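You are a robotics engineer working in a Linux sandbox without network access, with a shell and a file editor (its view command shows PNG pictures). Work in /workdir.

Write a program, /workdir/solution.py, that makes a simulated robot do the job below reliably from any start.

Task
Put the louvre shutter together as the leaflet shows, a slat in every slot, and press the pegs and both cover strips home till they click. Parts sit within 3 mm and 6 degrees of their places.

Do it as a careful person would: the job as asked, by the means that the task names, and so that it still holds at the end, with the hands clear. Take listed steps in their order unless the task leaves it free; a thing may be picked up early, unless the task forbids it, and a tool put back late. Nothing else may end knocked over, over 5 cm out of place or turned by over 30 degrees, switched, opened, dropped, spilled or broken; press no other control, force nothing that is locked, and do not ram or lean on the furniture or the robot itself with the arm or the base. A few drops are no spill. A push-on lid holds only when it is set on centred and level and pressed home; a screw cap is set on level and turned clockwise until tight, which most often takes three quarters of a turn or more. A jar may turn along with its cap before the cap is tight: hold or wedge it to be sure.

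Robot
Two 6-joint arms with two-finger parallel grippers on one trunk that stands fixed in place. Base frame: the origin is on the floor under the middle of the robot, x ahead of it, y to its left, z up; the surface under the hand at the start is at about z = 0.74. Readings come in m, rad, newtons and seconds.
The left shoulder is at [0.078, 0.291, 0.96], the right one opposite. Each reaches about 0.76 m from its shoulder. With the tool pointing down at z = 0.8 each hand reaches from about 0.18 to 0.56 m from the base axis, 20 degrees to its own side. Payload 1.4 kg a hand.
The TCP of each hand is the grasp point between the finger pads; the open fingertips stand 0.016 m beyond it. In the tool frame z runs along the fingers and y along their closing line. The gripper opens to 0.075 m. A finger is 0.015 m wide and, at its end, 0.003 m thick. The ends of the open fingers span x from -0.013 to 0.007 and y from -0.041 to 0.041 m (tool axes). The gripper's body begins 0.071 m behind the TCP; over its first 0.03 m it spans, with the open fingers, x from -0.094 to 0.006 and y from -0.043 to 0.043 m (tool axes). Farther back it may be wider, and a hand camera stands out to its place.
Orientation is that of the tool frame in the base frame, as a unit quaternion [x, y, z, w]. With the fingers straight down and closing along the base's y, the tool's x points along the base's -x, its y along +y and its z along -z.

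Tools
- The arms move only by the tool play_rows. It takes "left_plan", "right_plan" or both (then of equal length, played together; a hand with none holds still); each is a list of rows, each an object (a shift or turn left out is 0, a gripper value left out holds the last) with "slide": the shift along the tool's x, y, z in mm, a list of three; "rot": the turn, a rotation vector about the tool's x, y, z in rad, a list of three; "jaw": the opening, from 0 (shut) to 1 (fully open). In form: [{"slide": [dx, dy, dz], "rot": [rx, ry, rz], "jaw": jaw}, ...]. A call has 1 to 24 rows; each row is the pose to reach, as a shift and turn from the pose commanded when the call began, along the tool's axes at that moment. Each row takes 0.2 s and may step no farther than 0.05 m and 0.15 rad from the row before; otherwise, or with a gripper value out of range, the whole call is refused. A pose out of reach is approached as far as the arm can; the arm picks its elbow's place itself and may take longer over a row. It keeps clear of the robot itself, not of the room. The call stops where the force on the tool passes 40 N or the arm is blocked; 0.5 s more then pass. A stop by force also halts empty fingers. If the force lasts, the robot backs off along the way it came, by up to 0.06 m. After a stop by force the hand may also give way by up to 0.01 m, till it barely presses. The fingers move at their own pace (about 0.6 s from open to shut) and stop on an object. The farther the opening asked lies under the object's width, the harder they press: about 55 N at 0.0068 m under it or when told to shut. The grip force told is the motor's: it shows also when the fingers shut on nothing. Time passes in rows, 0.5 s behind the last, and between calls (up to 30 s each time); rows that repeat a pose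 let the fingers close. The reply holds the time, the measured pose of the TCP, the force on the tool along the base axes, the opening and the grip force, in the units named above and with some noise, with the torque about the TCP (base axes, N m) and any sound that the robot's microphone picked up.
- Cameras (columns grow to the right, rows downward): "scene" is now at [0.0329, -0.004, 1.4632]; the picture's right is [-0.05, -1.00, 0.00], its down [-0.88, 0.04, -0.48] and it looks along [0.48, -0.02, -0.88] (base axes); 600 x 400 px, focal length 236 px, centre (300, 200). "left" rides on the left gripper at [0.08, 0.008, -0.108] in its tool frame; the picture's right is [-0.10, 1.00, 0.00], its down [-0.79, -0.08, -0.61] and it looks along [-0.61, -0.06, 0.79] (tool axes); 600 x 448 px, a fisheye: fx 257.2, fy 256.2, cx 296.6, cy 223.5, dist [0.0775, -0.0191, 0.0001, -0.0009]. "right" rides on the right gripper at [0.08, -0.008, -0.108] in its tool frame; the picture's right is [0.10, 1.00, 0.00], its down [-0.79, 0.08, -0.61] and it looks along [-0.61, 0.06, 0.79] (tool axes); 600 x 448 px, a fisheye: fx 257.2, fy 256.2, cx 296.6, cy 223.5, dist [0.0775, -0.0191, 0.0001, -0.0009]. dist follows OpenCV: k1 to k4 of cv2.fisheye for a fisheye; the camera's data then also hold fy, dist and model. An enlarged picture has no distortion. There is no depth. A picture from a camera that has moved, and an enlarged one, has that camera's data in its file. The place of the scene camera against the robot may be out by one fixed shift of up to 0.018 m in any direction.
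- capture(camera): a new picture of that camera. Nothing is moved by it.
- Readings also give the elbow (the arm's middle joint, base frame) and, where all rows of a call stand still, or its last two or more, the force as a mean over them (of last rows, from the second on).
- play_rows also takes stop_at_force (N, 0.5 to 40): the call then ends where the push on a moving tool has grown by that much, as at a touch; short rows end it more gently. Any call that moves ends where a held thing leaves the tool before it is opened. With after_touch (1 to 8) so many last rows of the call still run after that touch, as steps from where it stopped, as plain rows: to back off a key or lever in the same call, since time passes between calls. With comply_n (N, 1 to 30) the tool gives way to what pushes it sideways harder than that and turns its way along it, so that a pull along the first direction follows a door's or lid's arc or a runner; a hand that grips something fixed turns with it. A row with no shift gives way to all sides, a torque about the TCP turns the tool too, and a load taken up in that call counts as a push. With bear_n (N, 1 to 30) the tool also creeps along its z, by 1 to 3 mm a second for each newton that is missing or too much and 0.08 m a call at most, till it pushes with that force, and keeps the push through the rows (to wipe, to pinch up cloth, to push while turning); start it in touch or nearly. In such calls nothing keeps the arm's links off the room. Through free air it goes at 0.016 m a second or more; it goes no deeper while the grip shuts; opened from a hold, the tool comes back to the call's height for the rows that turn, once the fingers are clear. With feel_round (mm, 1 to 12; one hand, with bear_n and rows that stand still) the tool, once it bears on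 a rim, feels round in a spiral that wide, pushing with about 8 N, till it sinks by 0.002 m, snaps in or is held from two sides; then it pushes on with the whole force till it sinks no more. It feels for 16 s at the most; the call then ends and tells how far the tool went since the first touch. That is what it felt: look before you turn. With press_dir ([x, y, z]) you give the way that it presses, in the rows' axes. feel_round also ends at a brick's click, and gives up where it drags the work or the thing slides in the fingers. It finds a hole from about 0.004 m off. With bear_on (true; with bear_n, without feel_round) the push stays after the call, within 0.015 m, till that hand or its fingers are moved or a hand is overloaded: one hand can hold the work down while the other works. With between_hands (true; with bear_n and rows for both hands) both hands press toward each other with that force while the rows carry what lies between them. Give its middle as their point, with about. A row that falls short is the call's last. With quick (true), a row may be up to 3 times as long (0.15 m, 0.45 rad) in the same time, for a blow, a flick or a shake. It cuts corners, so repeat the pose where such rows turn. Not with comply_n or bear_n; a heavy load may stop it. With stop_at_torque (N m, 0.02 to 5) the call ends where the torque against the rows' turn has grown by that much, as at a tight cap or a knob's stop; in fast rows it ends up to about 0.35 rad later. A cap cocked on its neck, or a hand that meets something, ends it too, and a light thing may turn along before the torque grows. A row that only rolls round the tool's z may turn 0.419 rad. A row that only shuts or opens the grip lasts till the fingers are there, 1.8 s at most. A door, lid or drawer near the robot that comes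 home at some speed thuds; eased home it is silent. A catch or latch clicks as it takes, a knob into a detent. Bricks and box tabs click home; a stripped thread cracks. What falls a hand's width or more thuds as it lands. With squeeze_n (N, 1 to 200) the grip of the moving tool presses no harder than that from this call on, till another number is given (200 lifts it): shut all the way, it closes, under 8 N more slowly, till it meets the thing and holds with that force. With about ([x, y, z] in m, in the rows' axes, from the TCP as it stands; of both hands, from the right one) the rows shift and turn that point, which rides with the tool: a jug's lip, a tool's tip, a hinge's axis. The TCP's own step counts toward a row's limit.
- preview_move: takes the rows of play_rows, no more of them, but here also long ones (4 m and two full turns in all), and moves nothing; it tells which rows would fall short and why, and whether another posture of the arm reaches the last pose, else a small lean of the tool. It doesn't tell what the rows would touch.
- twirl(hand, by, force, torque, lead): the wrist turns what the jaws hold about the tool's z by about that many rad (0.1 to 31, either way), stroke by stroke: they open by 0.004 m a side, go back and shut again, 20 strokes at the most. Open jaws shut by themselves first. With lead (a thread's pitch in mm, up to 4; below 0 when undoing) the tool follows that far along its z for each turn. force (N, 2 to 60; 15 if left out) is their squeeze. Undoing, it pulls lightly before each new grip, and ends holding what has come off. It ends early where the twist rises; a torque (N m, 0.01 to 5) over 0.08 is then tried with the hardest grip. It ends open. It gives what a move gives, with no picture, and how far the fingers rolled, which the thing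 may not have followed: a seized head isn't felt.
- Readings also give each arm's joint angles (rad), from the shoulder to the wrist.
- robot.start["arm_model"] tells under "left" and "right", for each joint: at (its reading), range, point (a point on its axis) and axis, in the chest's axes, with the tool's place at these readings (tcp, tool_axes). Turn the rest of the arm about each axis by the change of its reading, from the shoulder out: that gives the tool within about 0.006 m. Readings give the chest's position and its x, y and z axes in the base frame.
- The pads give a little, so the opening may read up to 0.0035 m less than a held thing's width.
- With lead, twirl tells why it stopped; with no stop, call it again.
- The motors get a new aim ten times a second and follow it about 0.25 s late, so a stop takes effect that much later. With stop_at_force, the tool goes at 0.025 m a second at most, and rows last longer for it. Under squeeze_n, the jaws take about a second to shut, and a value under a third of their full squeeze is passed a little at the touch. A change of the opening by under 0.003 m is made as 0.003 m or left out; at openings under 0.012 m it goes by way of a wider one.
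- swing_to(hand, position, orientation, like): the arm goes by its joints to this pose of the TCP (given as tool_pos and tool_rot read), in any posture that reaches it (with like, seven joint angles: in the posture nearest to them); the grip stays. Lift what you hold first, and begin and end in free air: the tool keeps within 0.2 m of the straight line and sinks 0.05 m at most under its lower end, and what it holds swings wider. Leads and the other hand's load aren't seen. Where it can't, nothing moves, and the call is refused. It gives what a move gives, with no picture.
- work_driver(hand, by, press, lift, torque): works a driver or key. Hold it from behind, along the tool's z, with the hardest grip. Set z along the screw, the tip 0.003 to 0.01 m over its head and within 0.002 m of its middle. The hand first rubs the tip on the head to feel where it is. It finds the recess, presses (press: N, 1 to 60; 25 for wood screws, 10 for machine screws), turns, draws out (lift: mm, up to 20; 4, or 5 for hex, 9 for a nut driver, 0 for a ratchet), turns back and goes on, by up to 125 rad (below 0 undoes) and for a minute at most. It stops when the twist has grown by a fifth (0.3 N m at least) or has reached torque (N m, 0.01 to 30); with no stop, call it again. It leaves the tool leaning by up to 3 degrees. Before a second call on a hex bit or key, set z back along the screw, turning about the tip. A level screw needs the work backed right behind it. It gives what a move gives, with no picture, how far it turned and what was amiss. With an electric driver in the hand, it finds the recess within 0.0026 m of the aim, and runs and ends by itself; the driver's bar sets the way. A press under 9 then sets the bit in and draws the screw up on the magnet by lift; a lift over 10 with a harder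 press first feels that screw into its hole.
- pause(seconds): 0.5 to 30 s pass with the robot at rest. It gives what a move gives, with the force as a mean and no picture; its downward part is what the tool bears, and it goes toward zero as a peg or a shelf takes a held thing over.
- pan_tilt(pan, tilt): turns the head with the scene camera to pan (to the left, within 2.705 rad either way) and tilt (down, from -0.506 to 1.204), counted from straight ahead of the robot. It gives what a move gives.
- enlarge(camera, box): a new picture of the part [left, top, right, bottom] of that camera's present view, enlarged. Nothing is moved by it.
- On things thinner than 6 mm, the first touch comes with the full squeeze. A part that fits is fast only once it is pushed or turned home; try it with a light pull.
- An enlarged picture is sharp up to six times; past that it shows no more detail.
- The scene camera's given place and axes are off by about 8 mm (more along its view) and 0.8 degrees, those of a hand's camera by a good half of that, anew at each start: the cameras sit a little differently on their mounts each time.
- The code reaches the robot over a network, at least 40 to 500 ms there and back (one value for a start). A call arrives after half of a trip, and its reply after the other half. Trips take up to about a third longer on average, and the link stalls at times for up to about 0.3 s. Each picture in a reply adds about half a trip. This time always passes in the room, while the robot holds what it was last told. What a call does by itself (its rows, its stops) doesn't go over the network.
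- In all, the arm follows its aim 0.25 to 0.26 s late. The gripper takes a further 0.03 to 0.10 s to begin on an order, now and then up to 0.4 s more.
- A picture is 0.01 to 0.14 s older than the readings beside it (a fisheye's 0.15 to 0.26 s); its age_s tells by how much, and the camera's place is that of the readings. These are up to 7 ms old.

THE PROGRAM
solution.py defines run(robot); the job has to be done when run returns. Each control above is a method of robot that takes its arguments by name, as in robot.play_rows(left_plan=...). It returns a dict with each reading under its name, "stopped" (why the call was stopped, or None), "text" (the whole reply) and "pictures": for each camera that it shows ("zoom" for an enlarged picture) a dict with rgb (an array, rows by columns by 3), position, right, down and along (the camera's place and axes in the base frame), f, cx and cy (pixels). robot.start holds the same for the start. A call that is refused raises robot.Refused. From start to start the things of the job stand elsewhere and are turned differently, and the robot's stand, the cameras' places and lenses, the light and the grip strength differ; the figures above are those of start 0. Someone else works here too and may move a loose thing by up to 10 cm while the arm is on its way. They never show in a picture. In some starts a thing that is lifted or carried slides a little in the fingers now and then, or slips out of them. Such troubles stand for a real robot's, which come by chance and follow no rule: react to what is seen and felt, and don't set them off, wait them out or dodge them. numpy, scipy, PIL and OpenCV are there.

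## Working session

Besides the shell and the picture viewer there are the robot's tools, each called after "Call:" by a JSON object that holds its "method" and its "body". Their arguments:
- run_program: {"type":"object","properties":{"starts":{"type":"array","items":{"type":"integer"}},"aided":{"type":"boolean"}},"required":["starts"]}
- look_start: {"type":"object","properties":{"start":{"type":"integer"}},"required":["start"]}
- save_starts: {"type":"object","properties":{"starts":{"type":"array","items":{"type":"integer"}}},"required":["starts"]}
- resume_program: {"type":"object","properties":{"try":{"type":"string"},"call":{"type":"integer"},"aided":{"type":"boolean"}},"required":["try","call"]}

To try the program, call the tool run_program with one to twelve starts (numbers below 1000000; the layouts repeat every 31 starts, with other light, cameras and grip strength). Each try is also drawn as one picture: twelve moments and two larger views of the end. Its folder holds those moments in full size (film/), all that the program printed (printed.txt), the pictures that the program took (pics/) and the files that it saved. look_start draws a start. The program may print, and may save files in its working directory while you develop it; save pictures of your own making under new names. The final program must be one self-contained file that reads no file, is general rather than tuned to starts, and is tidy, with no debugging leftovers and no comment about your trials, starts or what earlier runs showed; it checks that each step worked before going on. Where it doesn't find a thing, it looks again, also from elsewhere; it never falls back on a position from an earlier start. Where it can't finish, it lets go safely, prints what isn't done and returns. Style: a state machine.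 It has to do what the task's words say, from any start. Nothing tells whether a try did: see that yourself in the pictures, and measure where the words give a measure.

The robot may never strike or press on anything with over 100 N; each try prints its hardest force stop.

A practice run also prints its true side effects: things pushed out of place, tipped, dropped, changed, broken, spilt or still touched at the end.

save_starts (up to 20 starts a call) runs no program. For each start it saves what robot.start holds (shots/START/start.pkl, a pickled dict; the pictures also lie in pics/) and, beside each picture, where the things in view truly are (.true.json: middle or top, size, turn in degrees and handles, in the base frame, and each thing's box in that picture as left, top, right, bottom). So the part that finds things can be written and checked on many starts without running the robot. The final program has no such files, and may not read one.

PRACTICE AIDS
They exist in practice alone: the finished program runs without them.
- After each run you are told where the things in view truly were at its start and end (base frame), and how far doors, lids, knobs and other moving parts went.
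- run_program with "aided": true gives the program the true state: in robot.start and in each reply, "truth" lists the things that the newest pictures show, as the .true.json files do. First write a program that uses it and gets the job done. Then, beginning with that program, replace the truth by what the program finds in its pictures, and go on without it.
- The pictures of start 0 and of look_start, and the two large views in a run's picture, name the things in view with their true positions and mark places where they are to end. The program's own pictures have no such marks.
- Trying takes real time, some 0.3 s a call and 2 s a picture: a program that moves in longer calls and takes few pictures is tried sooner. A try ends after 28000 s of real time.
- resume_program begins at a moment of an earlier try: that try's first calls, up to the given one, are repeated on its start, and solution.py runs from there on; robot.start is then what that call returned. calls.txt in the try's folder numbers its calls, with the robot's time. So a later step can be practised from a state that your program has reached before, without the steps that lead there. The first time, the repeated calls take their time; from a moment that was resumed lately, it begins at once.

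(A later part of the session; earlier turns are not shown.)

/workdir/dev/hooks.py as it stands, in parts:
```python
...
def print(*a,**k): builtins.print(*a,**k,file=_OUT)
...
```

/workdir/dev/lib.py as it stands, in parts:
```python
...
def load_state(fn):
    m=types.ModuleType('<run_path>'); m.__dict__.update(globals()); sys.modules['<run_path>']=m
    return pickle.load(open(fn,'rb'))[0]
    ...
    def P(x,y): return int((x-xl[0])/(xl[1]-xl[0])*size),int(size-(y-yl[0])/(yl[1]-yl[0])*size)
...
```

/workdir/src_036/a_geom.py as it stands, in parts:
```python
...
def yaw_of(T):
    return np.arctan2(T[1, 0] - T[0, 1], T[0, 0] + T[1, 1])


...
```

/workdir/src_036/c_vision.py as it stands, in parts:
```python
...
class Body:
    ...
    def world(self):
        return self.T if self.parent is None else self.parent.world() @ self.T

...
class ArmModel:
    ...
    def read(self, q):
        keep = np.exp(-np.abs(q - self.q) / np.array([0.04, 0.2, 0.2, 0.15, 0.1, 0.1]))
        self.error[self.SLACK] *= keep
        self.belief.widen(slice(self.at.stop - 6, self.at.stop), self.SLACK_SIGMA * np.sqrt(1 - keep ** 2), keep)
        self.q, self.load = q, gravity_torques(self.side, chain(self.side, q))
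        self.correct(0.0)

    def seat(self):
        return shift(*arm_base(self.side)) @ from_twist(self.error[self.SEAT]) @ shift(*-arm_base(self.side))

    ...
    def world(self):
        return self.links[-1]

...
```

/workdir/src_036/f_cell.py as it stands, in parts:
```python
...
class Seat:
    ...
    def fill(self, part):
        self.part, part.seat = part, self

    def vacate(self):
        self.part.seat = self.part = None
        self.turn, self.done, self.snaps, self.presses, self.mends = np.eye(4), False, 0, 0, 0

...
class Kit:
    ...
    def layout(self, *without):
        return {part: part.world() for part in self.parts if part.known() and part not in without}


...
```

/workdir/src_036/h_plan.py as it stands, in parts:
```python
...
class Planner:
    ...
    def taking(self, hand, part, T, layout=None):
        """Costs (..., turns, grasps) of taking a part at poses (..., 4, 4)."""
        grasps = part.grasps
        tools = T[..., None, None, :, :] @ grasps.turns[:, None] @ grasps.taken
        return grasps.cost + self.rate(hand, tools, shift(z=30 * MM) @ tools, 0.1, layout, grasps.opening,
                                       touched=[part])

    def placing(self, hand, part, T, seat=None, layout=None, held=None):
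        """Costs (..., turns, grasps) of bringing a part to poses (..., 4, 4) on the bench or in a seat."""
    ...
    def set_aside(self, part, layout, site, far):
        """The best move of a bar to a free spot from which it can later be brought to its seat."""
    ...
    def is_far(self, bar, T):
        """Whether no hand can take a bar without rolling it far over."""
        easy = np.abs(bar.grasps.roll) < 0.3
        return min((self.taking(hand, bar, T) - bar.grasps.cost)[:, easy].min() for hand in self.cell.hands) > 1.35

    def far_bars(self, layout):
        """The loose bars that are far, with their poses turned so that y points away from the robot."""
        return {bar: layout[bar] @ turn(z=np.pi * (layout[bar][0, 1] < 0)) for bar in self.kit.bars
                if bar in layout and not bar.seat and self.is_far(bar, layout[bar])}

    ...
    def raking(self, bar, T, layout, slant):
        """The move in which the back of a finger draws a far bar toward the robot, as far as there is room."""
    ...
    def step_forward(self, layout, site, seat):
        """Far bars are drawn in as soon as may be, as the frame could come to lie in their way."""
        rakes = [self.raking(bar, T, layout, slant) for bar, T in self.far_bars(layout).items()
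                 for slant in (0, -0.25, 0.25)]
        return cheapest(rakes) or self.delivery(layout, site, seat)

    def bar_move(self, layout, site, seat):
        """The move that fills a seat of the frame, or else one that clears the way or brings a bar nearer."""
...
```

View /tmp/a.png

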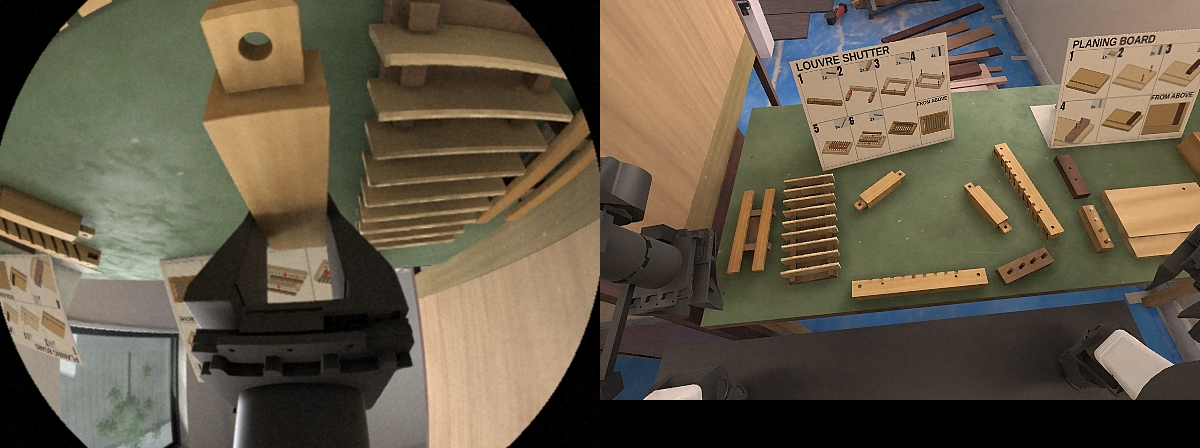

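```bash
cd /workdir; cut -c1-230 runs/036_start2/out.txt | sed -n 1,100p
```

```text
PLAN {6: 0.5, 14: 0.9}
4 SURVEY 122 s; missing [] stile:0.91/451/5.0 stile:0.91/451/0.3 stile:0.93/463/7.9 stile:0.96/463/0.2 rail:0.93/256/2.6 rail:0.95/263/1.5 peg holder:0.97/188/2.4 slat:0.84/176/4.0 slat:0.87/176/0.9 slat:0.89/176/0.7 slat:0.82/176
13 calibrate stile:0.74/380/17.9 stile:0.66/355/6.7 rail:0.83/247/0.9 rail:0.87/199/0.9
17 calibrate stile:0.93/303/18.7 rail:0.93/254/3.0 rail:0.98/172/0.3 stile:0.88/291/0.2
site [ 0.392 -0.044] 101 0.031 8.1 34.7
site [ 0.408 -0.124] 111 0.032 8.2 39.1
site [ 0.408 -0.076] 111 0.04 8.3 38.1
site [ 0.424 -0.092] 131 0.028 8.9 39.3
site [ 0.424 -0.156] 121 0.025 9.0 41.8
SITE [35]
=== 18 t=55.5 wall=242 seat 0 right rail lay! 2.6 roll 0.0 taken [-20.   0.   8.] lean [0. 0.]
20 r look rail:0.94/201/1.6
22 r look rail:0.95/199/0.6
23 r at grasp [ 0.2 -0.9  0.4  2.1 -2.1 -0.6] F [-0.1  0.   0.6] w 48.1
[26] STOP stopped in row 9 (right hand): the held thing left the tool; the commanded pose is now the measured one
Setback: the right hand was stopped on its way
DROP rail [ 373.9 -270.8  844.1]
27 SURVEY 9 s; missing ['rail'] stile:0.92/451/0.1 stile:0.90/463/0.7 rail:0.92/263/0.3 peg holder:0.96/188/0.5 slat:0.89/176/0.2 slat:0.89/176/0.3 slat:0.86/176/0.2 slat:0.81/176/0.2 slat:0.85/176/0.2 slat:0.82/176/0.2 slat:0.81/
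30 SEARCH [400. -80. 806.]
   missing [] astray []
site [ 0.44 -0.06] 141 0.026 9.6 170.7
site [0.408 0.004] -178 0.028 9.8 170.7
site [ 0.424 -0.06 ] 161 0.024 10.0 170.9
site [ 0.44  -0.044] 121 0.018 10.1 165.3
site [ 0.424 -0.012] 161 0.023 10.1 171.1
site [ 0.408 -0.044] -178 0.018 10.9 171.8
site [ 0.44  -0.012] -168 0.032 11.0 171.9
site [ 0.472 -0.092] 121 0.022 11.0 180.8
site [ 0.488 -0.06 ] 111 0.036 11.5 169.8
site [ 0.432 -0.05 ] 145 0.028 9.4 170.5
site [0.342 0.   ] 88 0.011 9.5 165.8
site [ 0.442 -0.05 ] 132 0.025 9.7 170.9
site [0.412 0.01 ] -177 0.03 9.8 170.7
site [ 0.432 -0.05 ] 158 0.03 9.8 170.8
site [0.372 0.   ] 88 0.011 10.0 166.0
site [ 0.422 -0.02 ] 164 0.024 10.0 171.0
site [ 0.422 -0.05 ] 170 0.03 10.0 170.9
site [ 0.412 -0.04 ] 132 0.014 10.0 165.3
site [0.342 0.   ] 88 0.014 9.2 165.5
site [ 0.432 -0.05 ] 145 0.028 9.5 170.5
site [0.372 0.   ] 88 0.013 9.8 165.9
site [ 0.432 -0.05 ] 158 0.03 9.9 170.8
site [ 0.432 -0.05 ] 132 0.02 9.9 165.2
site [0.412 0.01 ] -177 0.03 10.1 171.0
site [ 0.422 -0.02 ] 164 0.024 10.1 171.1
site [ 0.422 -0.05 ] 170 0.03 10.1 171.0
site [ 0.412 -0.02 ] 176 0.03 10.2 171.0
SITE [165, 165, 173]
site [ 0.44 -0.06] 141 0.026 9.6 170.7
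site [0.408 0.004] -178 0.028 9.8 170.7
site [ 0.424 -0.06 ] 161 0.024 10.0 170.9
site [ 0.44  -0.044] 121 0.018 10.1 165.3
site [ 0.424 -0.012] 161 0.023 10.1 171.1
site [ 0.408 -0.044] -178 0.018 10.7 171.5
site [ 0.44  -0.012] -168 0.032 11.0 171.9
site [ 0.472 -0.092] 121 0.022 11.0 180.7
site [ 0.488 -0.06 ] 111 0.036 11.5 169.8
site [ 0.432 -0.05 ] 145 0.028 9.4 170.5
site [0.342 0.   ] 88 0.011 9.5 165.8
site [ 0.442 -0.05 ] 132 0.025 9.7 170.9
site [0.412 0.01 ] -177 0.03 9.8 170.7
site [ 0.432 -0.05 ] 158 0.03 9.8 170.8
site [0.372 0.   ] 88 0.011 10.0 165.9
site [ 0.422 -0.02 ] 164 0.024 10.0 171.0
site [ 0.422 -0.05 ] 170 0.03 10.0 170.9
site [ 0.412 -0.04 ] 132 0.014 10.0 165.2
site [0.342 0.   ] 88 0.014 9.2 165.4
site [ 0.432 -0.05 ] 145 0.028 9.5 170.5
site [0.372 0.   ] 88 0.013 9.8 165.8
site [ 0.432 -0.05 ] 158 0.03 9.9 170.8
site [ 0.432 -0.05 ] 132 0.02 9.9 165.1
site [0.412 0.01 ] -177 0.03 10.1 171.0
site [ 0.422 -0.02 ] 164 0.024 10.1 171.1
site [ 0.422 -0.05 ] 170 0.03 10.1 171.0
site [ 0.412 -0.02 ] 176 0.03 10.2 171.0
SITE [165, 165, 173]
site [ 0.44 -0.06] 141 0.026 9.6 170.7
site [0.408 0.004] -178 0.028 9.8 170.7
site [ 0.424 -0.06 ] 161 0.024 10.0 170.9
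site [ 0.44  -0.044] 121 0.018 10.1 165.3
site [ 0.424 -0.012] 161 0.023 10.1 171.1
site [ 0.408 -0.044] -178 0.018 10.7 171.5
site [ 0.44  -0.012] -168 0.032 11.0 171.9
site [ 0.472 -0.092] 121 0.022 11.0 180.7
site [ 0.488 -0.06 ] 111 0.036 11.5 169.8
site [ 0.432 -0.05 ] 145 0.028 9.4 170.5
site [0.342 0.   ] 88 0.011 9.5 165.3
site [ 0.442 -0.05 ] 132 0.025 9.7 170.9
site [0.412 0.01 ] -177 0.03 9.8 170.7
site [ 0.432 -0.05 ] 158 0.03 9.8 170.8
site [0.372 0.   ] 88 0.011 10.0 165.9
site [ 0.422 -0.02 ] 164 0.024 10.0 171.0
site [ 0.422 -0.05 ] 170 0.03 10.0 170.9
site [ 0.412 -0.04 ] 132 0.014 10.0 165.2
site [0.342 0.   ] 88 0.014 9.2 165.0
site [ 0.432 -0.05 ] 145 0.028 9.5 170.5
site [0.372 0.   ] 88 0.013 9.8 165.8
site [ 0.432 -0.05 ] 158 0.03 9.9 170.8
site [ 0.432 -0.05 ] 132 0.02 9.9 165.1
site [0.412 0.01 ] -177 0.03 10.1 171.0
```

View /workdir/runs/036_start2/film.png

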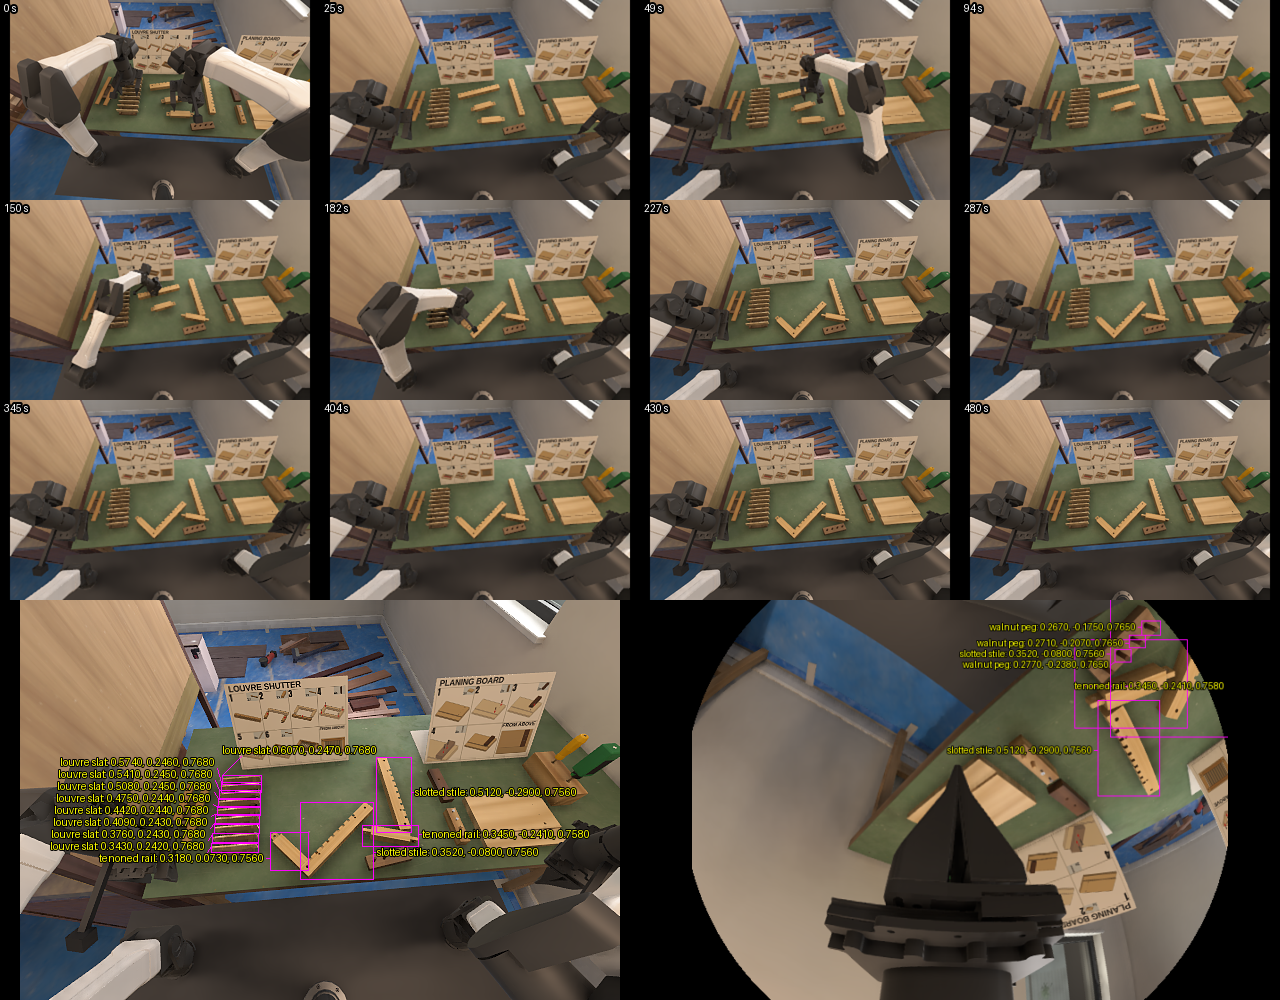

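```bash
cd /workdir; grep -v "^site\| look\|slide\|ready" runs/036_start12/out.txt | cut -c1-200 | sed -n 1,60p; grep "^site" runs/036_start12/out.txt | head -12
```

```text
PLAN {9: 0.7, 15: 0.3}
4 SURVEY 125 s; missing [] stile:0.91/463/4.4 stile:0.93/463/0.5 stile:0.94/463/0.3 stile:0.94/451/5.1 stile:0.96/451/2.0 rail:0.85/259/1.4 rail:0.82/259/2.2 peg holder:0.96/188/2.7 slat:0.72/176/1.9 
13 calibrate stile:0.78/463/43.1 rail:0.70/222/9.2 rail:0.74/257/1.4 stile:0.72/166/3.1
17 calibrate stile:0.89/179/41.4 rail:0.79/230/8.8 stile:0.84/217/0.3 rail:0.79/177/0.3
SITE [62]
=== 18 t=57.8 wall=234 seat 0 right rail lay! 3.5 roll 0.0 taken [-20.   0.   8.] lean [0.25 0.  ]
24 r at grasp [ 1.5 -0.8  0.5 -0.4  6.7  2.3] F [-1.  -0.1 -0.2] w 48.1
30 r laid [-0.6 -0.8 -4.   3.6  0.4  0.9] F [-0.5  0.6  3.6] w 35.4
=== 34 t=97.8 wall=288 seat 0 right rail lay! 3.6 roll 0.0 taken [-20.   0.   8.] lean [0.48 0.  ]
39 r at grasp [ 1.4 -1.  -0.1 -2.2  6.3  0.1] F [-0.8 -0.1  0.2] w 48.4
45 r laid [ 1.6 -1.1 -0.6  0.7  7.1  1.5] F [ 1.1 -0.3  1.1] w 35.4
=== 49 t=119.7 wall=323 seat 0 right stile rake 3.4 roll 0 taken [-0.  19.8 19.6] lean [0.   0.89]
53 r on the edge [-0.  -1.8  0.9] F [-1.4 -0.7  3.9] w 0.0
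54 r raked [-99.6 -26.5  -0. ] [-97.3 -27.1   1.4] F [2.  2.2 1.2] w 0.0
=== 57 t=138.2 wall=349 seat 0 right stile lay 3.3 roll 0.2 taken [60.  -2.3 11.6] lean [-0.25  0.19]
62 r at grasp [-1.4 -0.8  0.7  4.1 -1.8 -0.1] F [-1.9 -0.3 -0.1] w 52.3
69 r laid [-0.1 -0.3 -0.4 -1.2 -3.1  2.7] F [-1.2 -3.4  2.2] w 35.6
   inspect stile 0.0 0.0 0 0 0
=== 73 t=167.6 wall=403 seat 1 right rail insert 4.9 roll 0.0 taken [-20.   0.   8.] lean [0.48 0.  ]
78 r at grasp [ 2.4 -1.3  0.1  7.6  8.4 -4.2] F [ 0.6 -0.9 -0.9] w 47.6
brace inf [-54.5   5.   32. ]
104 r square -0.6 1.5 F [-1.  -1.6  0.5] w 35.4
   seated rail -0.6 [-0.8 -0.2  0.   0.5  1.4  0.5]
   inspect rail -0.8 0.5 0 0 0
=== 108 t=217.6 wall=508 seat 2 right rail insert 2.2 roll 0.0 taken [-20.   0.   8.] lean [0.48 0.  ]
113 r at grasp [ 1.4 -1.1  0.3 -0.1  1.8  1.1] F [-1.1  0.3 -0.1] w 48.4
brace 1.3 [54.8  5.5 32. ]
122 l braced [-0.8 -2.1 -0.6  9.4 -2.1  8.7] F [-1.2  0.2 22.5] w 0.0
134 r square -0.1 2.7 F [ 0.3 -0.3 -0.3] w 35.4
   seated rail -0.1 [-0.3 -0.5 -0.  -2.8  1.9 -2. ]
   inspect rail -0.3 2.0 0 0 0
MARGIN -8.0 False
Setback: no hand can bring a stile to its place
144 SURVEY 11 s; missing [] wider0.91>0.91 stile:0.92/424/1.5 rail:0.92/173/0.7 rail:0.97/122/0.6 stile:0.94/463/0.3 peg holder:0.95/188/0.1 slat:0.74/176/0.1 slat:0.86/176/0.2 slat:0.88/176/0.2 slat:
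MARGIN -8.0 False
Setback: no hand can bring a stile to its place
149 SURVEY 13 s; missing [] wider0.93>0.93 stile:0.93/424/0.1 rail:0.93/173/0.1 rail:0.96/123/0.2 stile:0.94/463/0.0 peg holder:0.95/188/0.1 slat:0.76/176/0.1 slat:0.87/176/0.1 slat:0.89/176/0.2 slat:
MARGIN -8.0 False
Setback: no hand can bring a stile to its place
154 SURVEY 12 s; missing [] wider0.93>0.93 stile:0.93/424/0.0 rail:0.93/173/0.1 rail:0.96/123/0.1 stile:0.94/463/0.0 peg holder:0.95/188/0.0 slat:0.77/176/0.1 slat:0.87/176/0.1 slat:0.87/176/0.1 slat:
MARGIN -8.0 False
Setback: no hand can bring a stile to its place
159 SURVEY 12 s; missing [] wider0.93>0.93 stile:0.93/424/0.1 rail:0.93/173/0.0 rail:0.97/123/0.0 stile:0.94/463/0.0 peg holder:0.94/188/0.1 slat:0.75/176/0.4 slat:0.88/176/0.3 slat:0.88/176/0.2 slat:
MARGIN -8.0 False
Setback: no hand can bring a stile to its place
164 SURVEY 13 s; missing [] wider0.93>0.93 stile:0.93/424/0.0 rail:0.92/173/0.0 rail:0.96/123/0.0 stile:0.93/463/0.1 peg holder:0.96/188/0.0 slat:0.76/176/0.4 slat:0.88/176/0.3 slat:0.88/176/0.2 slat:
MARGIN -8.0 False
Setback: no hand can bring a stile to its place
169 SURVEY 13 s; missing [] wider0.93>0.93 stile:0.93/424/0.0 rail:0.93/173/0.0 rail:0.96/123/0.0 stile:0.94/463/0.1 peg holder:0.96/188/0.0 slat:0.73/176/0.3 slat:0.89/176/0.3 slat:0.89/176/0.2 slat:
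MARGIN -8.0 False
Setback: no hand can bring a stile to its place
174 SURVEY 15 s; missing [] wider0.93>0.93 stile:0.93/424/0.0 rail:0.93/173/0.0 rail:0.96/123/0.0 stile:0.94/463/0.1 peg holder:0.95/188/0.0 slat:0.75/176/0.3 slat:0.89/176/0.2 slat:0.89/176/0.2 slat:
MARGIN -8.0 False
Setback: no hand can bring a stile to its place
Not done: 1 x stile, 4 x peg, 9 x slat, 2 x strip
END [1, 1, 1, 0, 0, 0, 0, 0, 0, 0, 0, 0, 0, 0, 0, 0, 0, 0, 0]
wall calls/pics [321. 208.] cpu 90
site [ 0.518 -0.076] 121 0.024 13.1 176.9
site [ 0.502 -0.044] 111 0.014 13.7 61.6
site [ 0.55  -0.044] 111 0.012 17.5 187.1
```

```bash
cd /workdir; python3 -c "
import cv2
a=cv2.imread('runs/036_start12/film.png'); print(a.shape)
cv2.imwrite('/tmp/a.png',a[:,:1280])"; ls runs/036_start12/film | tr '\n' ' '
```

```text
(1000, 1280, 3)
00_0s.png 01_18s.png 02_51s.png 03_82s.png 04_102s.png 05_128s.png 06_150s.png 07_197s.png 08_238s.png 09_279s.png 10_301s.png 11_314s.png 
```

View /tmp/a.png

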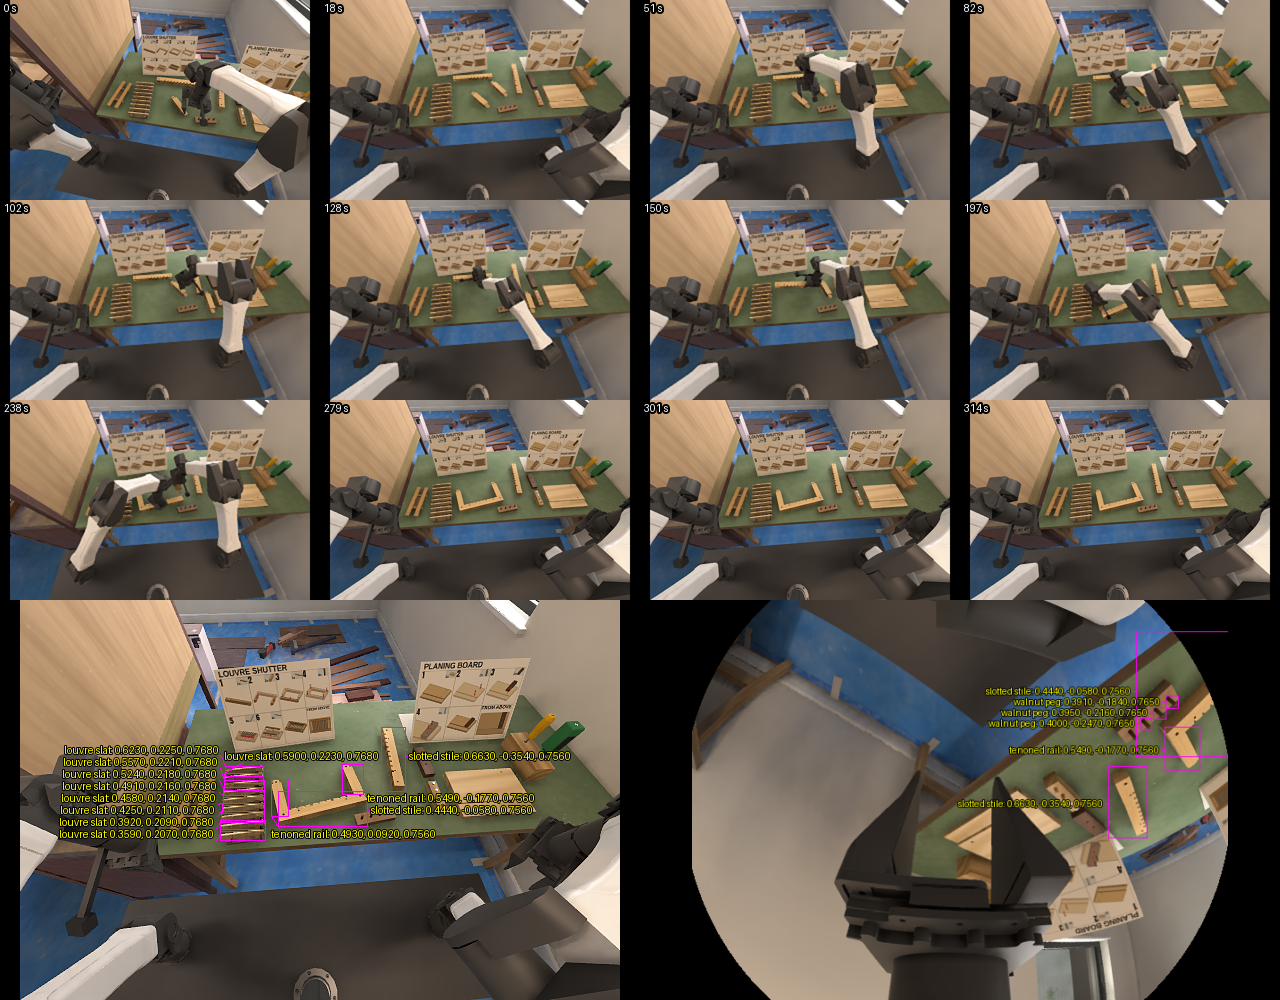

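```bash
cd /workdir; cat dev/lib.py; cat dev/t13.py; cat src/b_parts.py | sed -n 120,263p
```

```text
import glob,pickle,sys,time,json
for _f in sorted(glob.glob('/workdir/src/*.py')): exec(compile(open(_f).read(),_f,'exec'))
SEEN=[]; NCALL=[0]
np.set_printoptions(precision=4,suppress=True,linewidth=170)
def save(ims,cols=1,fn='/tmp/a.png'):
    w=max(i.shape[1] for i in ims); rows=[]
    for k in range(0,len(ims),cols):
        h=max(i.shape[0] for i in ims[k:k+cols]); r=np.zeros((h,w*cols,3),np.uint8)
        for j,i in enumerate(ims[k:k+cols]): r[:i.shape[0],j*w:j*w+i.shape[1]]=np.clip(i,0,255) if i.ndim==3 else np.clip(i,0,255)[...,None]
        rows.append(r)
    cv2.imwrite(fn,np.vstack(rows)[...,::-1])
def log_of(s): return pickle.load(open(f'/workdir/runs/{"011" if s<10 else "012"}_start{s}/log.pkl','rb'))
def draw_fit(im,f,sc=1,col=(0,255,0)):
    if len(f.edges)<1: return im
    px,n,J=f.project(f.offset); w,s=f.measure(px,n,3)
    for u,a,b in zip(px,w,s): cv2.circle(im,tuple(np.round((u+.5)*sc-.5).astype(int).tolist()),1 if sc>1 else 0,col if b>0 and abs(a)<1 else (255,0,0),-1)
    return im
def rectify(v,T,ax,lim,res,at=0):
    a=np.arange(lim[0],lim[1],res); b=np.arange(lim[2],lim[3],res)[::-1]
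    X=np.full((len(b),len(a),3),float(at)); X[...,ax[0]]=a[None]; X[...,ax[1]]=b[:,None]
    u=v.project(apply(T,X)); im=cv2.remap(v.rgb,u[...,0].astype(np.float32),u[...,1].astype(np.float32),cv2.INTER_CUBIC)
    return np.clip(im,0,255).astype(np.uint8),a,b
def grid(im,a,b,step=.005):
    im=im.copy()
    for x in np.arange(np.ceil(a.min()/step),a.max()/step):
        i=int(np.argmin(abs(a-x*step))); im[::4,i]=(0,255,255) if x%2==0 else (0,120,255)
        if x%2==0: cv2.putText(im,f'{x*step*1000:.0f}',(i+1,10),0,.35,(255,255,255))
    for y in np.arange(np.ceil(b.min()/step),b.max()/step):
        i=int(np.argmin(abs(b-y*step))); im[i,::4]=(0,255,255) if y%2==0 else (0,120,255)
        if y%2==0: cv2.putText(im,f'{y*step*1000:.0f}',(1,i-1),0,.35,(255,255,255))
    return im
import types
def load_state(fn):
    m=types.ModuleType('<run_path>'); m.__dict__.update(globals()); sys.modules['<run_path>']=m
    return pickle.load(open(fn,'rb'))[0]
def log_at(run):
    import os
    if os.path.exists(f'/workdir/runs/{run}/log.pkl'): return {l['n']:l for l in pickle.load(open(f'/workdir/runs/{run}/log.pkl','rb'))}
    f=open(f'/workdir/runs/{run}/logs.pkl','rb'); o={}
    while True:
        try: l=pickle.load(f); o[l['n']]=l
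        except EOFError: return o
COLS=[(255,0,0),(0,160,0),(0,0,255),(220,140,0),(160,0,200),(0,170,170),(0,0,0)]
def scatter(series,xl,yl,title='',size=300,line=False):
    im=np.full((size,size,3),255,np.uint8)
    def P(x,y): return int((x-xl[0])/(xl[1]-xl[0])*size),int(size-(y-yl[0])/(yl[1]-yl[0])*size)
    cv2.line(im,P(xl[0],0),P(xl[1],0),(200,200,200)); cv2.line(im,P(0,yl[0]),P(0,yl[1]),(200,200,200)); cv2.rectangle(im,(0,0),(size-1,size-1),(0,0,0))
    for c,(x,y) in zip(itertools.cycle(COLS),series):
        for a,b in zip(x,y):
            if np.isfinite(a+b): cv2.circle(im,P(a,b),2,c,-1)
    cv2.putText(im,f'{title} x{xl} y{yl}',(3,12),0,.38,(0,0,0)); return im
exec(open('/workdir/dev/lib.py').read())
def picture_of(c,P,site,layout):
    im=np.zeros(GRID.shape[:2]+(3,),np.uint8); b=c.bench
    im[b.room>0]=(60,100,60); im[b.to_low==0]=(120,120,120); im[b.to_tall==0]=(200,60,60)
    for p,T in layout.items(): cv2.fillConvexPoly(im,outline(apply(T,block(p.shape.half))),(230,200,120) if p.grasps else (110,70,40))
    for p,T in layout.items():
        if p.grasps: cv2.fillConvexPoly(im,outline(apply(T,block(p.shape.half))),(230,200,120))
    if site is not None:
        for s in c.kit.frame_seats: cv2.polylines(im,[outline(apply(site@s.local,block(c.kit.suiting(s)[0].shape.half)))],True,(0,255,255) if s.depth else (255,0,255))
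    return np.ascontiguousarray(im.transpose(1,0,2)[::-1,::-1])[60:]
def fresh(s):
    c0=pickle.load(open(f'/tmp/surv{s}.pkl','rb')); st=pickle.load(open(f'/workdir/shots/{s}/start.pkl','rb'))
    J=Job(types.SimpleNamespace(start=st)); c=J.cell
    for a,b in zip(J.kit.parts,c0.kit.parts): a.T,a.found=b.T,b.found
    for h in c.hands: h.aim=h.motors=h.rest.copy(); h.arm.read(h.rest.copy()); h.calibrated=True
    c.bench=c0.bench; J.planner=Planner(c,c0.bench); J.worker=Worker(c,J.planner); return J
def mm(v): return np.round(np.asarray(v)*1e3,1)
if __name__=='__main__':
  for s in map(int,sys.argv[1:]):
    J=fresh(s); c,P,K=J.cell,J.planner,J.kit; t=time.time(); lay=K.layout(); print('== start',s,'front %.3f left %.3f'%(c.bench.front,c.bench.left_edge))
    try:
        site,m=P.leniently(P.choose_site,margins=(6*MM,0,-4*MM)) or (None,None)
        if m: print('NUDGE',(m.target-m.part.world())[:2,3]); m.part.place(None,m.target,np.zeros(6))
    except Setback as e: print('ERR',repr(e)); site=None
    cv2.imwrite(f'/tmp/site{s}.png',picture_of(c,P,site,lay)[...,::-1]); o=[]
    if site is not None:
        seats=list(K.seats)
        for _ in range(34):
            m=P.leniently(P.next_move,K.layout(),site,seats[0])
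            if not m: o.append('FAIL:'+seats.pop(0).name)
            else:
                d=(m.target-m.part.world())[:3,3]
                o.append(f"{m.hand.name[0].upper()}{m.part.name[:2]}{'' if m.seat else '*'+m.skill+'(%d)'%(norm(d)*1e3*np.sign(d[0]))}:{m.cost:.1f}")
                if m.skill=='draw': K.rack.T=shift(*d)@K.rack.T; K.drawn-=d[0]
                else: m.part.place(None,m.target,np.zeros(6))
                if m.seat: seats.pop(0).fill(m.part)
            if not seats: break
    print(' '.join(o),f'{time.time()-t:.0f}s',flush=True)
def peg_shape():
    shape = Shape(np.array([4, 4, 20.5]) * MM, DARK_ON_LIGHT, MM)
    rings = np.array([(2.5, -20.5), (4, -16.5), (4, 20.5)]) * MM
    return shape.add_piece(rod(rings), shortest=MM)


def strip_shape():
    shape = Shape(np.array([117, 13, 5]) * MM, (1.0, -0.7, 0.0))
    return shape.add_piece(block(shape.half, 0.9 * MM))


def stand_shape(half, solid=False):
    shape = Shape(np.array(half) * MM, (1.0, -1.0, 0.0))
    return shape.add_piece(block(shape.half)) if solid else shape


FINGER_FRONT = 6 * MM
FINGER_LEVELS = np.array([(16, -4.9, 1.7), (12, -9.2, 2.4), (0, -19.4, 4.5), (-11.5, -26.4, 6.6),
                          (-20, -32, 9.9), (-40, -44, 18.5), (-66, -58, 24)]) * MM  # z, rear x, thickness


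def finger_shape(side):
    """Its pad lies in the plane y = 0 and faces -side; the other axes are the tool's."""
    shape = Shape(np.zeros(3))
    for levels in (FINGER_LEVELS[:4], FINGER_LEVELS[3:]):
        shape.add_piece(np.array([(x, side * y, z) for z, rear, thick in levels
                                  for x in (FINGER_FRONT, rear) for y in (0, thick)]), edges=False)
    return shape


def open_jaws_shape():
    """The outline of the fully open fingers, as their own camera sees it."""
    shape = Shape(np.zeros(3), DARK_ON_LIGHT, 0.7 * MM)
    for s in (-1, 1):
        pad = s * OPENING / 2
        outer = [(FINGER_FRONT, pad + s * thick, z) for z, _, thick in FINGER_LEVELS[:6]]
        rear = [(x, pad, z) for z, x, _ in FINGER_LEVELS[:5]]
        shape.add_edge((FINGER_FRONT, pad, FINGERTIP), rear[0], -s * EY, EZ)
        for line, face, beyond in ((outer, EX, s * EY), (rear, -s * EY, -EX)):
            for a, b in zip(line, line[1:]):
                shape.add_edge(a, b, face, beyond)
    return shape


def palm_shape():
    shape = Shape(np.zeros(3))
    shape.add_piece(corners((-0.094, -0.05, -0.11), (0.01, 0.05, -0.064)), edges=False)
    shape.add_piece(corners((0.0, -0.022, -0.14), (0.11, 0.022, -0.1)), edges=False)
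    return shape.add_piece(corners((-0.085, -0.04, -0.2), (0.0, 0.04, -0.11)), edges=False)


def link_shapes():
    """Rough boxes round the upper arm, the forearm and the wrist, by the number of their link."""
    boxes = {1: ((-0.04, -0.05, -0.04), (0.04, 0.05, 0.3)), 2: ((-0.04, -0.05, -0.04), (0.28, 0.05, 0.1)),
             3: ((-0.04, -0.05, -0.11), (0.08, 0.05, 0.04))}
    return {link: Shape(np.zeros(3)).add_piece(corners(*box), edges=False) for link, box in boxes.items()}


def hand_spheres():
    """Spheres round a hand, with a margin: centre, radius, and the side of the finger that carries it."""
    fingers = [(x, s * thick, z, 1.5 * MM, s) for z, rear, thick in FINGER_LEVELS[[0, 2, 4, 5]]
               for x in np.linspace(rear, FINGER_FRONT, 3) for s in (-1, 1)]
    palm = [(x, y, -0.088, 0.027, 0) for x in (-0.077, -0.011) for y in (-0.028, 0.028)]
    rest = [(0.085, 0, -0.118, 0.028, 0), (0.04, 0, -0.125, 0.02, 0),
            (-0.044, 0, -0.115, 0.05, 0), (-0.044, 0, -0.175, 0.055, 0)]
    return np.array(fingers + palm + rest)


def box_distance(points, T, half):
    d = np.abs((points - T[:3, 3]) @ T[:3, :3]) - half
    return norm(np.maximum(d, 0)) + np.minimum(d.max(-1), 0)


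# ---------------------------------------------------------------- ways to hold the parts

HALF_TURN = turn(z=np.pi)
SPHERES = hand_spheres()
Grasp = collections.namedtuple('Grasp', 'turn taken held opening roll')


class Grasps:
    """Tool poses on a part: as the fingers close (`taken`) and once the pads have squared it up (`held`).

    `turns` are the part's symmetries. The fingers can follow it into its seat up to `short` from home.
    """

    def __init__(self, shape, rows, turns, short=0.0):
        body = SPHERES[SPHERES[:, 4] == 0]
        rows = [row for row in rows
                if (box_distance(apply(row[0], body[:, :3]), np.eye(4), shape.half) > body[:, 3]).all()]
        self.taken, self.held, self.opening, self.roll, self.cost = map(np.array, zip(*rows))
        self.turns, self.short = np.array(turns), short

    def pick(self, costs):
        """The cheapest grasp by costs (turns, grasps)."""
        t, k = np.unravel_index(costs.argmin(), costs.shape)
        return Grasp(self.turns[t], self.turns[t] @ self.taken[k], self.held[k], self.opening[k], self.roll[k])


def tip_grasp(x, z, pitch, roll=0.0):
    """The tool pose whose lowest fingertip corner lies at (x, z) on a part."""
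    corner = 0.5 * MM + 3 * MM * np.clip(-2 * pitch, -1, 1)
    return (shift(x, 0, z + 4 * MM * abs(np.sin(pitch))) @ turn(x=roll) @ DOWN @ turn(y=pitch)
            @ shift(-corner, 0, -FINGERTIP))


def bar_grasps(shape, places, symmetric):
    rows = []
    for x, pitch, roll, flip in itertools.product(np.array(places) * MM, (0, -0.25, 0.25, -0.5, -0.7),
                                                  (0, -0.2, 0.2, -0.38, 0.38), (0,) if symmetric else (0, np.pi)):
        lean = turn(z=flip) @ shift(z=(8 + 19 * abs(roll)) * MM) @ DOWN @ turn(y=pitch)
        rows.append((shift(x) @ turn(x=roll) @ lean, shift(x) @ lean, (48 + 20 * abs(roll)) * MM, roll,
                     70 * x * x + 1.5 * pitch * pitch + 4 * abs(roll)))
    return Grasps(shape, rows, [np.eye(4), HALF_TURN][:1 + symmetric])


def slat_grasps(shape, astray=False):
    """A slat is held by its faces; one that has fallen flat has to be taken by its edges."""
    rows = [(tip_grasp(0, 5 * MM, pitch, roll), tip_grasp(0, 5 * MM, pitch), 20 * MM, roll,
             2 * abs(pitch) + 3 * abs(roll)) for pitch in (0, -0.2, 0.2, -0.4) for roll in (0, -0.1, 0.1)]
    if not astray:
        return Grasps(shape, rows, [np.eye(4), HALF_TURN])
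    rows += [(turn(x=np.pi / 2) @ tip_grasp(x * MM, -1.2 * MM, pitch),) * 2
             + (42 * MM, 0, 1 + abs(pitch) + abs(x) / 50) for x in (0, -25, 25) for pitch in (0, -0.25, 0.25, -0.5)]
    return Grasps(shape, rows, [np.eye(4), HALF_TURN, turn(x=np.pi), turn(y=np.pi)], 25 * MM)


def peg_grasps(shape, astray=False):
    """A peg is held by its head; on one that has fallen over, the fingers lean toward its tip unless it is only moved."""
    tools = {pitch: tip_grasp(0, 12.5 * MM, pitch) for pitch in (0, -0.2, -0.35, -0.5, -0.62)}
    rows = [(T, T, 20 * MM, 0, 3 * pitch * pitch) for pitch, T in tools.items()]
    for pitch in (-0.95, -0.85, -0.72, -0.6, 0.5, 0.6, -0.25, 0.25, -0.01, 0.01) if astray else ():
        T = turn(y=-np.sign(pitch) * np.pi / 2) @ tip_grasp(np.clip(24 * pitch, -12, 12) * MM, -3.2 * MM, pitch)
        rows.append((T, T, 20 * MM, 0, 1))
    return Grasps(shape, rows, [turn(z=yaw) for yaw in np.arange(18) * np.pi / 9], 8 * MM * astray)


def strip_grasps(shape, astray=False):
    """A strip is best held where one of its ends lies just below the camera; a fallen one leaves less room."""
    costs = {-60: 0, -45: 0.1, -80: 0.5, -30: 0.6, 0: 2.5, 30: 3, 60: 3.5}
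    rows = [(tip_grasp(x * MM, z * MM, pitch),) * 2 + (opening * MM, 0, cost + 2 * pitch * pitch + (z > 0))
            for z, opening in ((-2.5, 38), (0.5, 32))[:1 + astray]
            for x, cost in costs.items() for pitch in (0, -0.2, 0.2, -0.35, -0.5, -0.62)]
    return Grasps(shape, rows, [np.eye(4), HALF_TURN])
```

```bash
cd /workdir; cat > /tmp/s12.py <<'E'
exec(open('/workdir/dev/lib.py').read())
def mm(v): return np.round(np.asarray(v)*1e3,1)
J=load_state('runs/036_start12/survey_149.pkl'); K=J.kit; P=J.planner
lay=K.layout(); site=K.stiles[0].world(); seat=K.seats[3]; bar=K.stiles[1]
print('site',site[:2,3],np.degrees(yaw_of(site)),'planned',J.site[:2,3],np.degrees(yaw_of(J.site)))
print('bar',lay[bar][:2,3],np.degrees(yaw_of(lay[bar])),'far',P.is_far(bar,lay[bar]))
for m in (0,-4e-3,-8e-3):
    P.margin=m
    rest={p:T for p,T in lay.items() if p is not bar}
    for h in J.hands:
        a=P.taking(h,bar,lay[bar]); b=P.taking(h,bar,lay[bar],lay); c=P.placing(h,bar,site@seat.local,seat); d=P.placing(h,bar,site@seat.local,seat,rest)
        print(m,h.name,[(np.isfinite(v).sum(),round(v.min(),1)) for v in (a,b,c,d)])
    far=P.far_bars(lay)
    for b,T in far.items():
        print(' rakes',[ (lambda r: r and (round(r.cost,1),r.target[:2,3]))(P.raking(b,T,lay,s)) for s in (0,-.25,.25)])
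    o=P.set_aside(bar,lay,site,far); print(' aside',o and (o.cost,o.hand.name,o.target[:3,3]))
    if o: print('  then',P.step_forward({**lay,bar:o.target},site,seat))
P.margin=0
J=load_state('runs/036_start12/state_18.pkl'); K=J.kit; P=J.planner; lay=K.layout()
for m in (6e-3,0):
  P.margin=m; site=J.site; layout=dict(lay); seats=list(K.seats[:4]); 
  for _ in range(12):
    mv=seats and P.bar_move(layout,site,seats[0])
    if not mv: break
    print(m,mv.hand.name,mv.skill,mv.part.name,round(mv.cost,1),layout[mv.part][:2,3],mv.target[:3,3],round(np.degrees(yaw_of(mv.target))),bool(mv.seat))
    layout[mv.part]=mv.target
    if mv.seat: seats.pop(0).fill(mv.part)
  for s in K.seats:
    if s.part: s.vacate()
E
python3 /tmp/s12.py
```

```text
site [ 0.4551 -0.0575] 101.45286079948252 planned [ 0.4291 -0.0719] 110.92462913732737
bar [ 0.6733 -0.3546] -4.807879931764042 far False
0 left [(np.int64(0), np.float64(inf)), (np.int64(0), np.float64(inf)), (np.int64(5), np.float64(1.1)), (np.int64(0), np.float64(inf))]
0 right [(np.int64(58), np.float64(1.1)), (np.int64(58), np.float64(1.5)), (np.int64(0), np.float64(inf)), (np.int64(0), np.float64(inf))]
 aside (np.float64(6.524487623949608), 'right', array([ 0.509 , -0.0466,  0.7883]))
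  then None
-0.004 left [(np.int64(0), np.float64(inf)), (np.int64(0), np.float64(inf)), (np.int64(5), np.float64(1.1)), (np.int64(0), np.float64(inf))]
-0.004 right [(np.int64(58), np.float64(1.1)), (np.int64(58), np.float64(1.5)), (np.int64(0), np.float64(inf)), (np.int64(0), np.float64(inf))]
 aside (np.float64(6.524487623949608), 'right', array([ 0.509 , -0.0466,  0.7883]))
  then None
-0.008 left [(np.int64(0), np.float64(inf)), (np.int64(0), np.float64(inf)), (np.int64(5), np.float64(1.1)), (np.int64(0), np.float64(inf))]
-0.008 right [(np.int64(58), np.float64(1.1)), (np.int64(58), np.float64(1.5)), (np.int64(0), np.float64(inf)), (np.int64(0), np.float64(inf))]
 aside (np.float64(6.524487623949608), 'right', array([ 0.509 , -0.0466,  0.7883]))
  then None
0.006 right lay rail 3.5 [ 0.4904 -0.0502] [ 0.452 -0.4    0.756] 0 False
0.006 right lay rail 3.6 [ 0.5788 -0.1998] [ 0.577 -0.25   0.756] 15 False
0.006 right rake stile 3.4 [ 0.707  -0.0087] [ 0.6073 -0.0352  0.756 ] -89 False
0.006 right lay stile 3.1 [ 0.6073 -0.0352] [ 0.4291 -0.0719  0.756 ] 111 True
0.006 right insert rail 4.9 [ 0.452 -0.4  ] [0.4531 0.084  0.756 ] 21 True
0.006 right insert rail 2.1 [ 0.577 -0.25 ] [ 0.5509 -0.172   0.756 ] 21 True
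0.006 right lay stile 5.1 [ 0.6726 -0.3539] [ 0.4805 -0.0522  0.788 ] 111 False
0.006 left insert stile 2.3 [ 0.4805 -0.0522] [ 0.5749 -0.0161  0.756 ] 111 True
0 right lay rail 3.5 [ 0.4904 -0.0502] [ 0.452 -0.4    0.756] 0 False
0 right lay rail 3.6 [ 0.5788 -0.1998] [ 0.577 -0.25   0.756] 15 False
0 right rake stile 3.3 [ 0.707  -0.0087] [ 0.6073 -0.0352  0.756 ] -89 False
0 right lay stile 3.1 [ 0.6073 -0.0352] [ 0.4291 -0.0719  0.756 ] 111 True
0 right insert rail 4.9 [ 0.452 -0.4  ] [0.4531 0.084  0.756 ] 21 True
0 right insert rail 2.1 [ 0.577 -0.25 ] [ 0.5509 -0.172   0.756 ] 21 True
0 right lay stile 5.1 [ 0.6726 -0.3539] [ 0.4805 -0.0522  0.788 ] 111 False
0 left insert stile 2.2 [ 0.4805 -0.0522] [ 0.5749 -0.0161  0.756 ] 111 True
```

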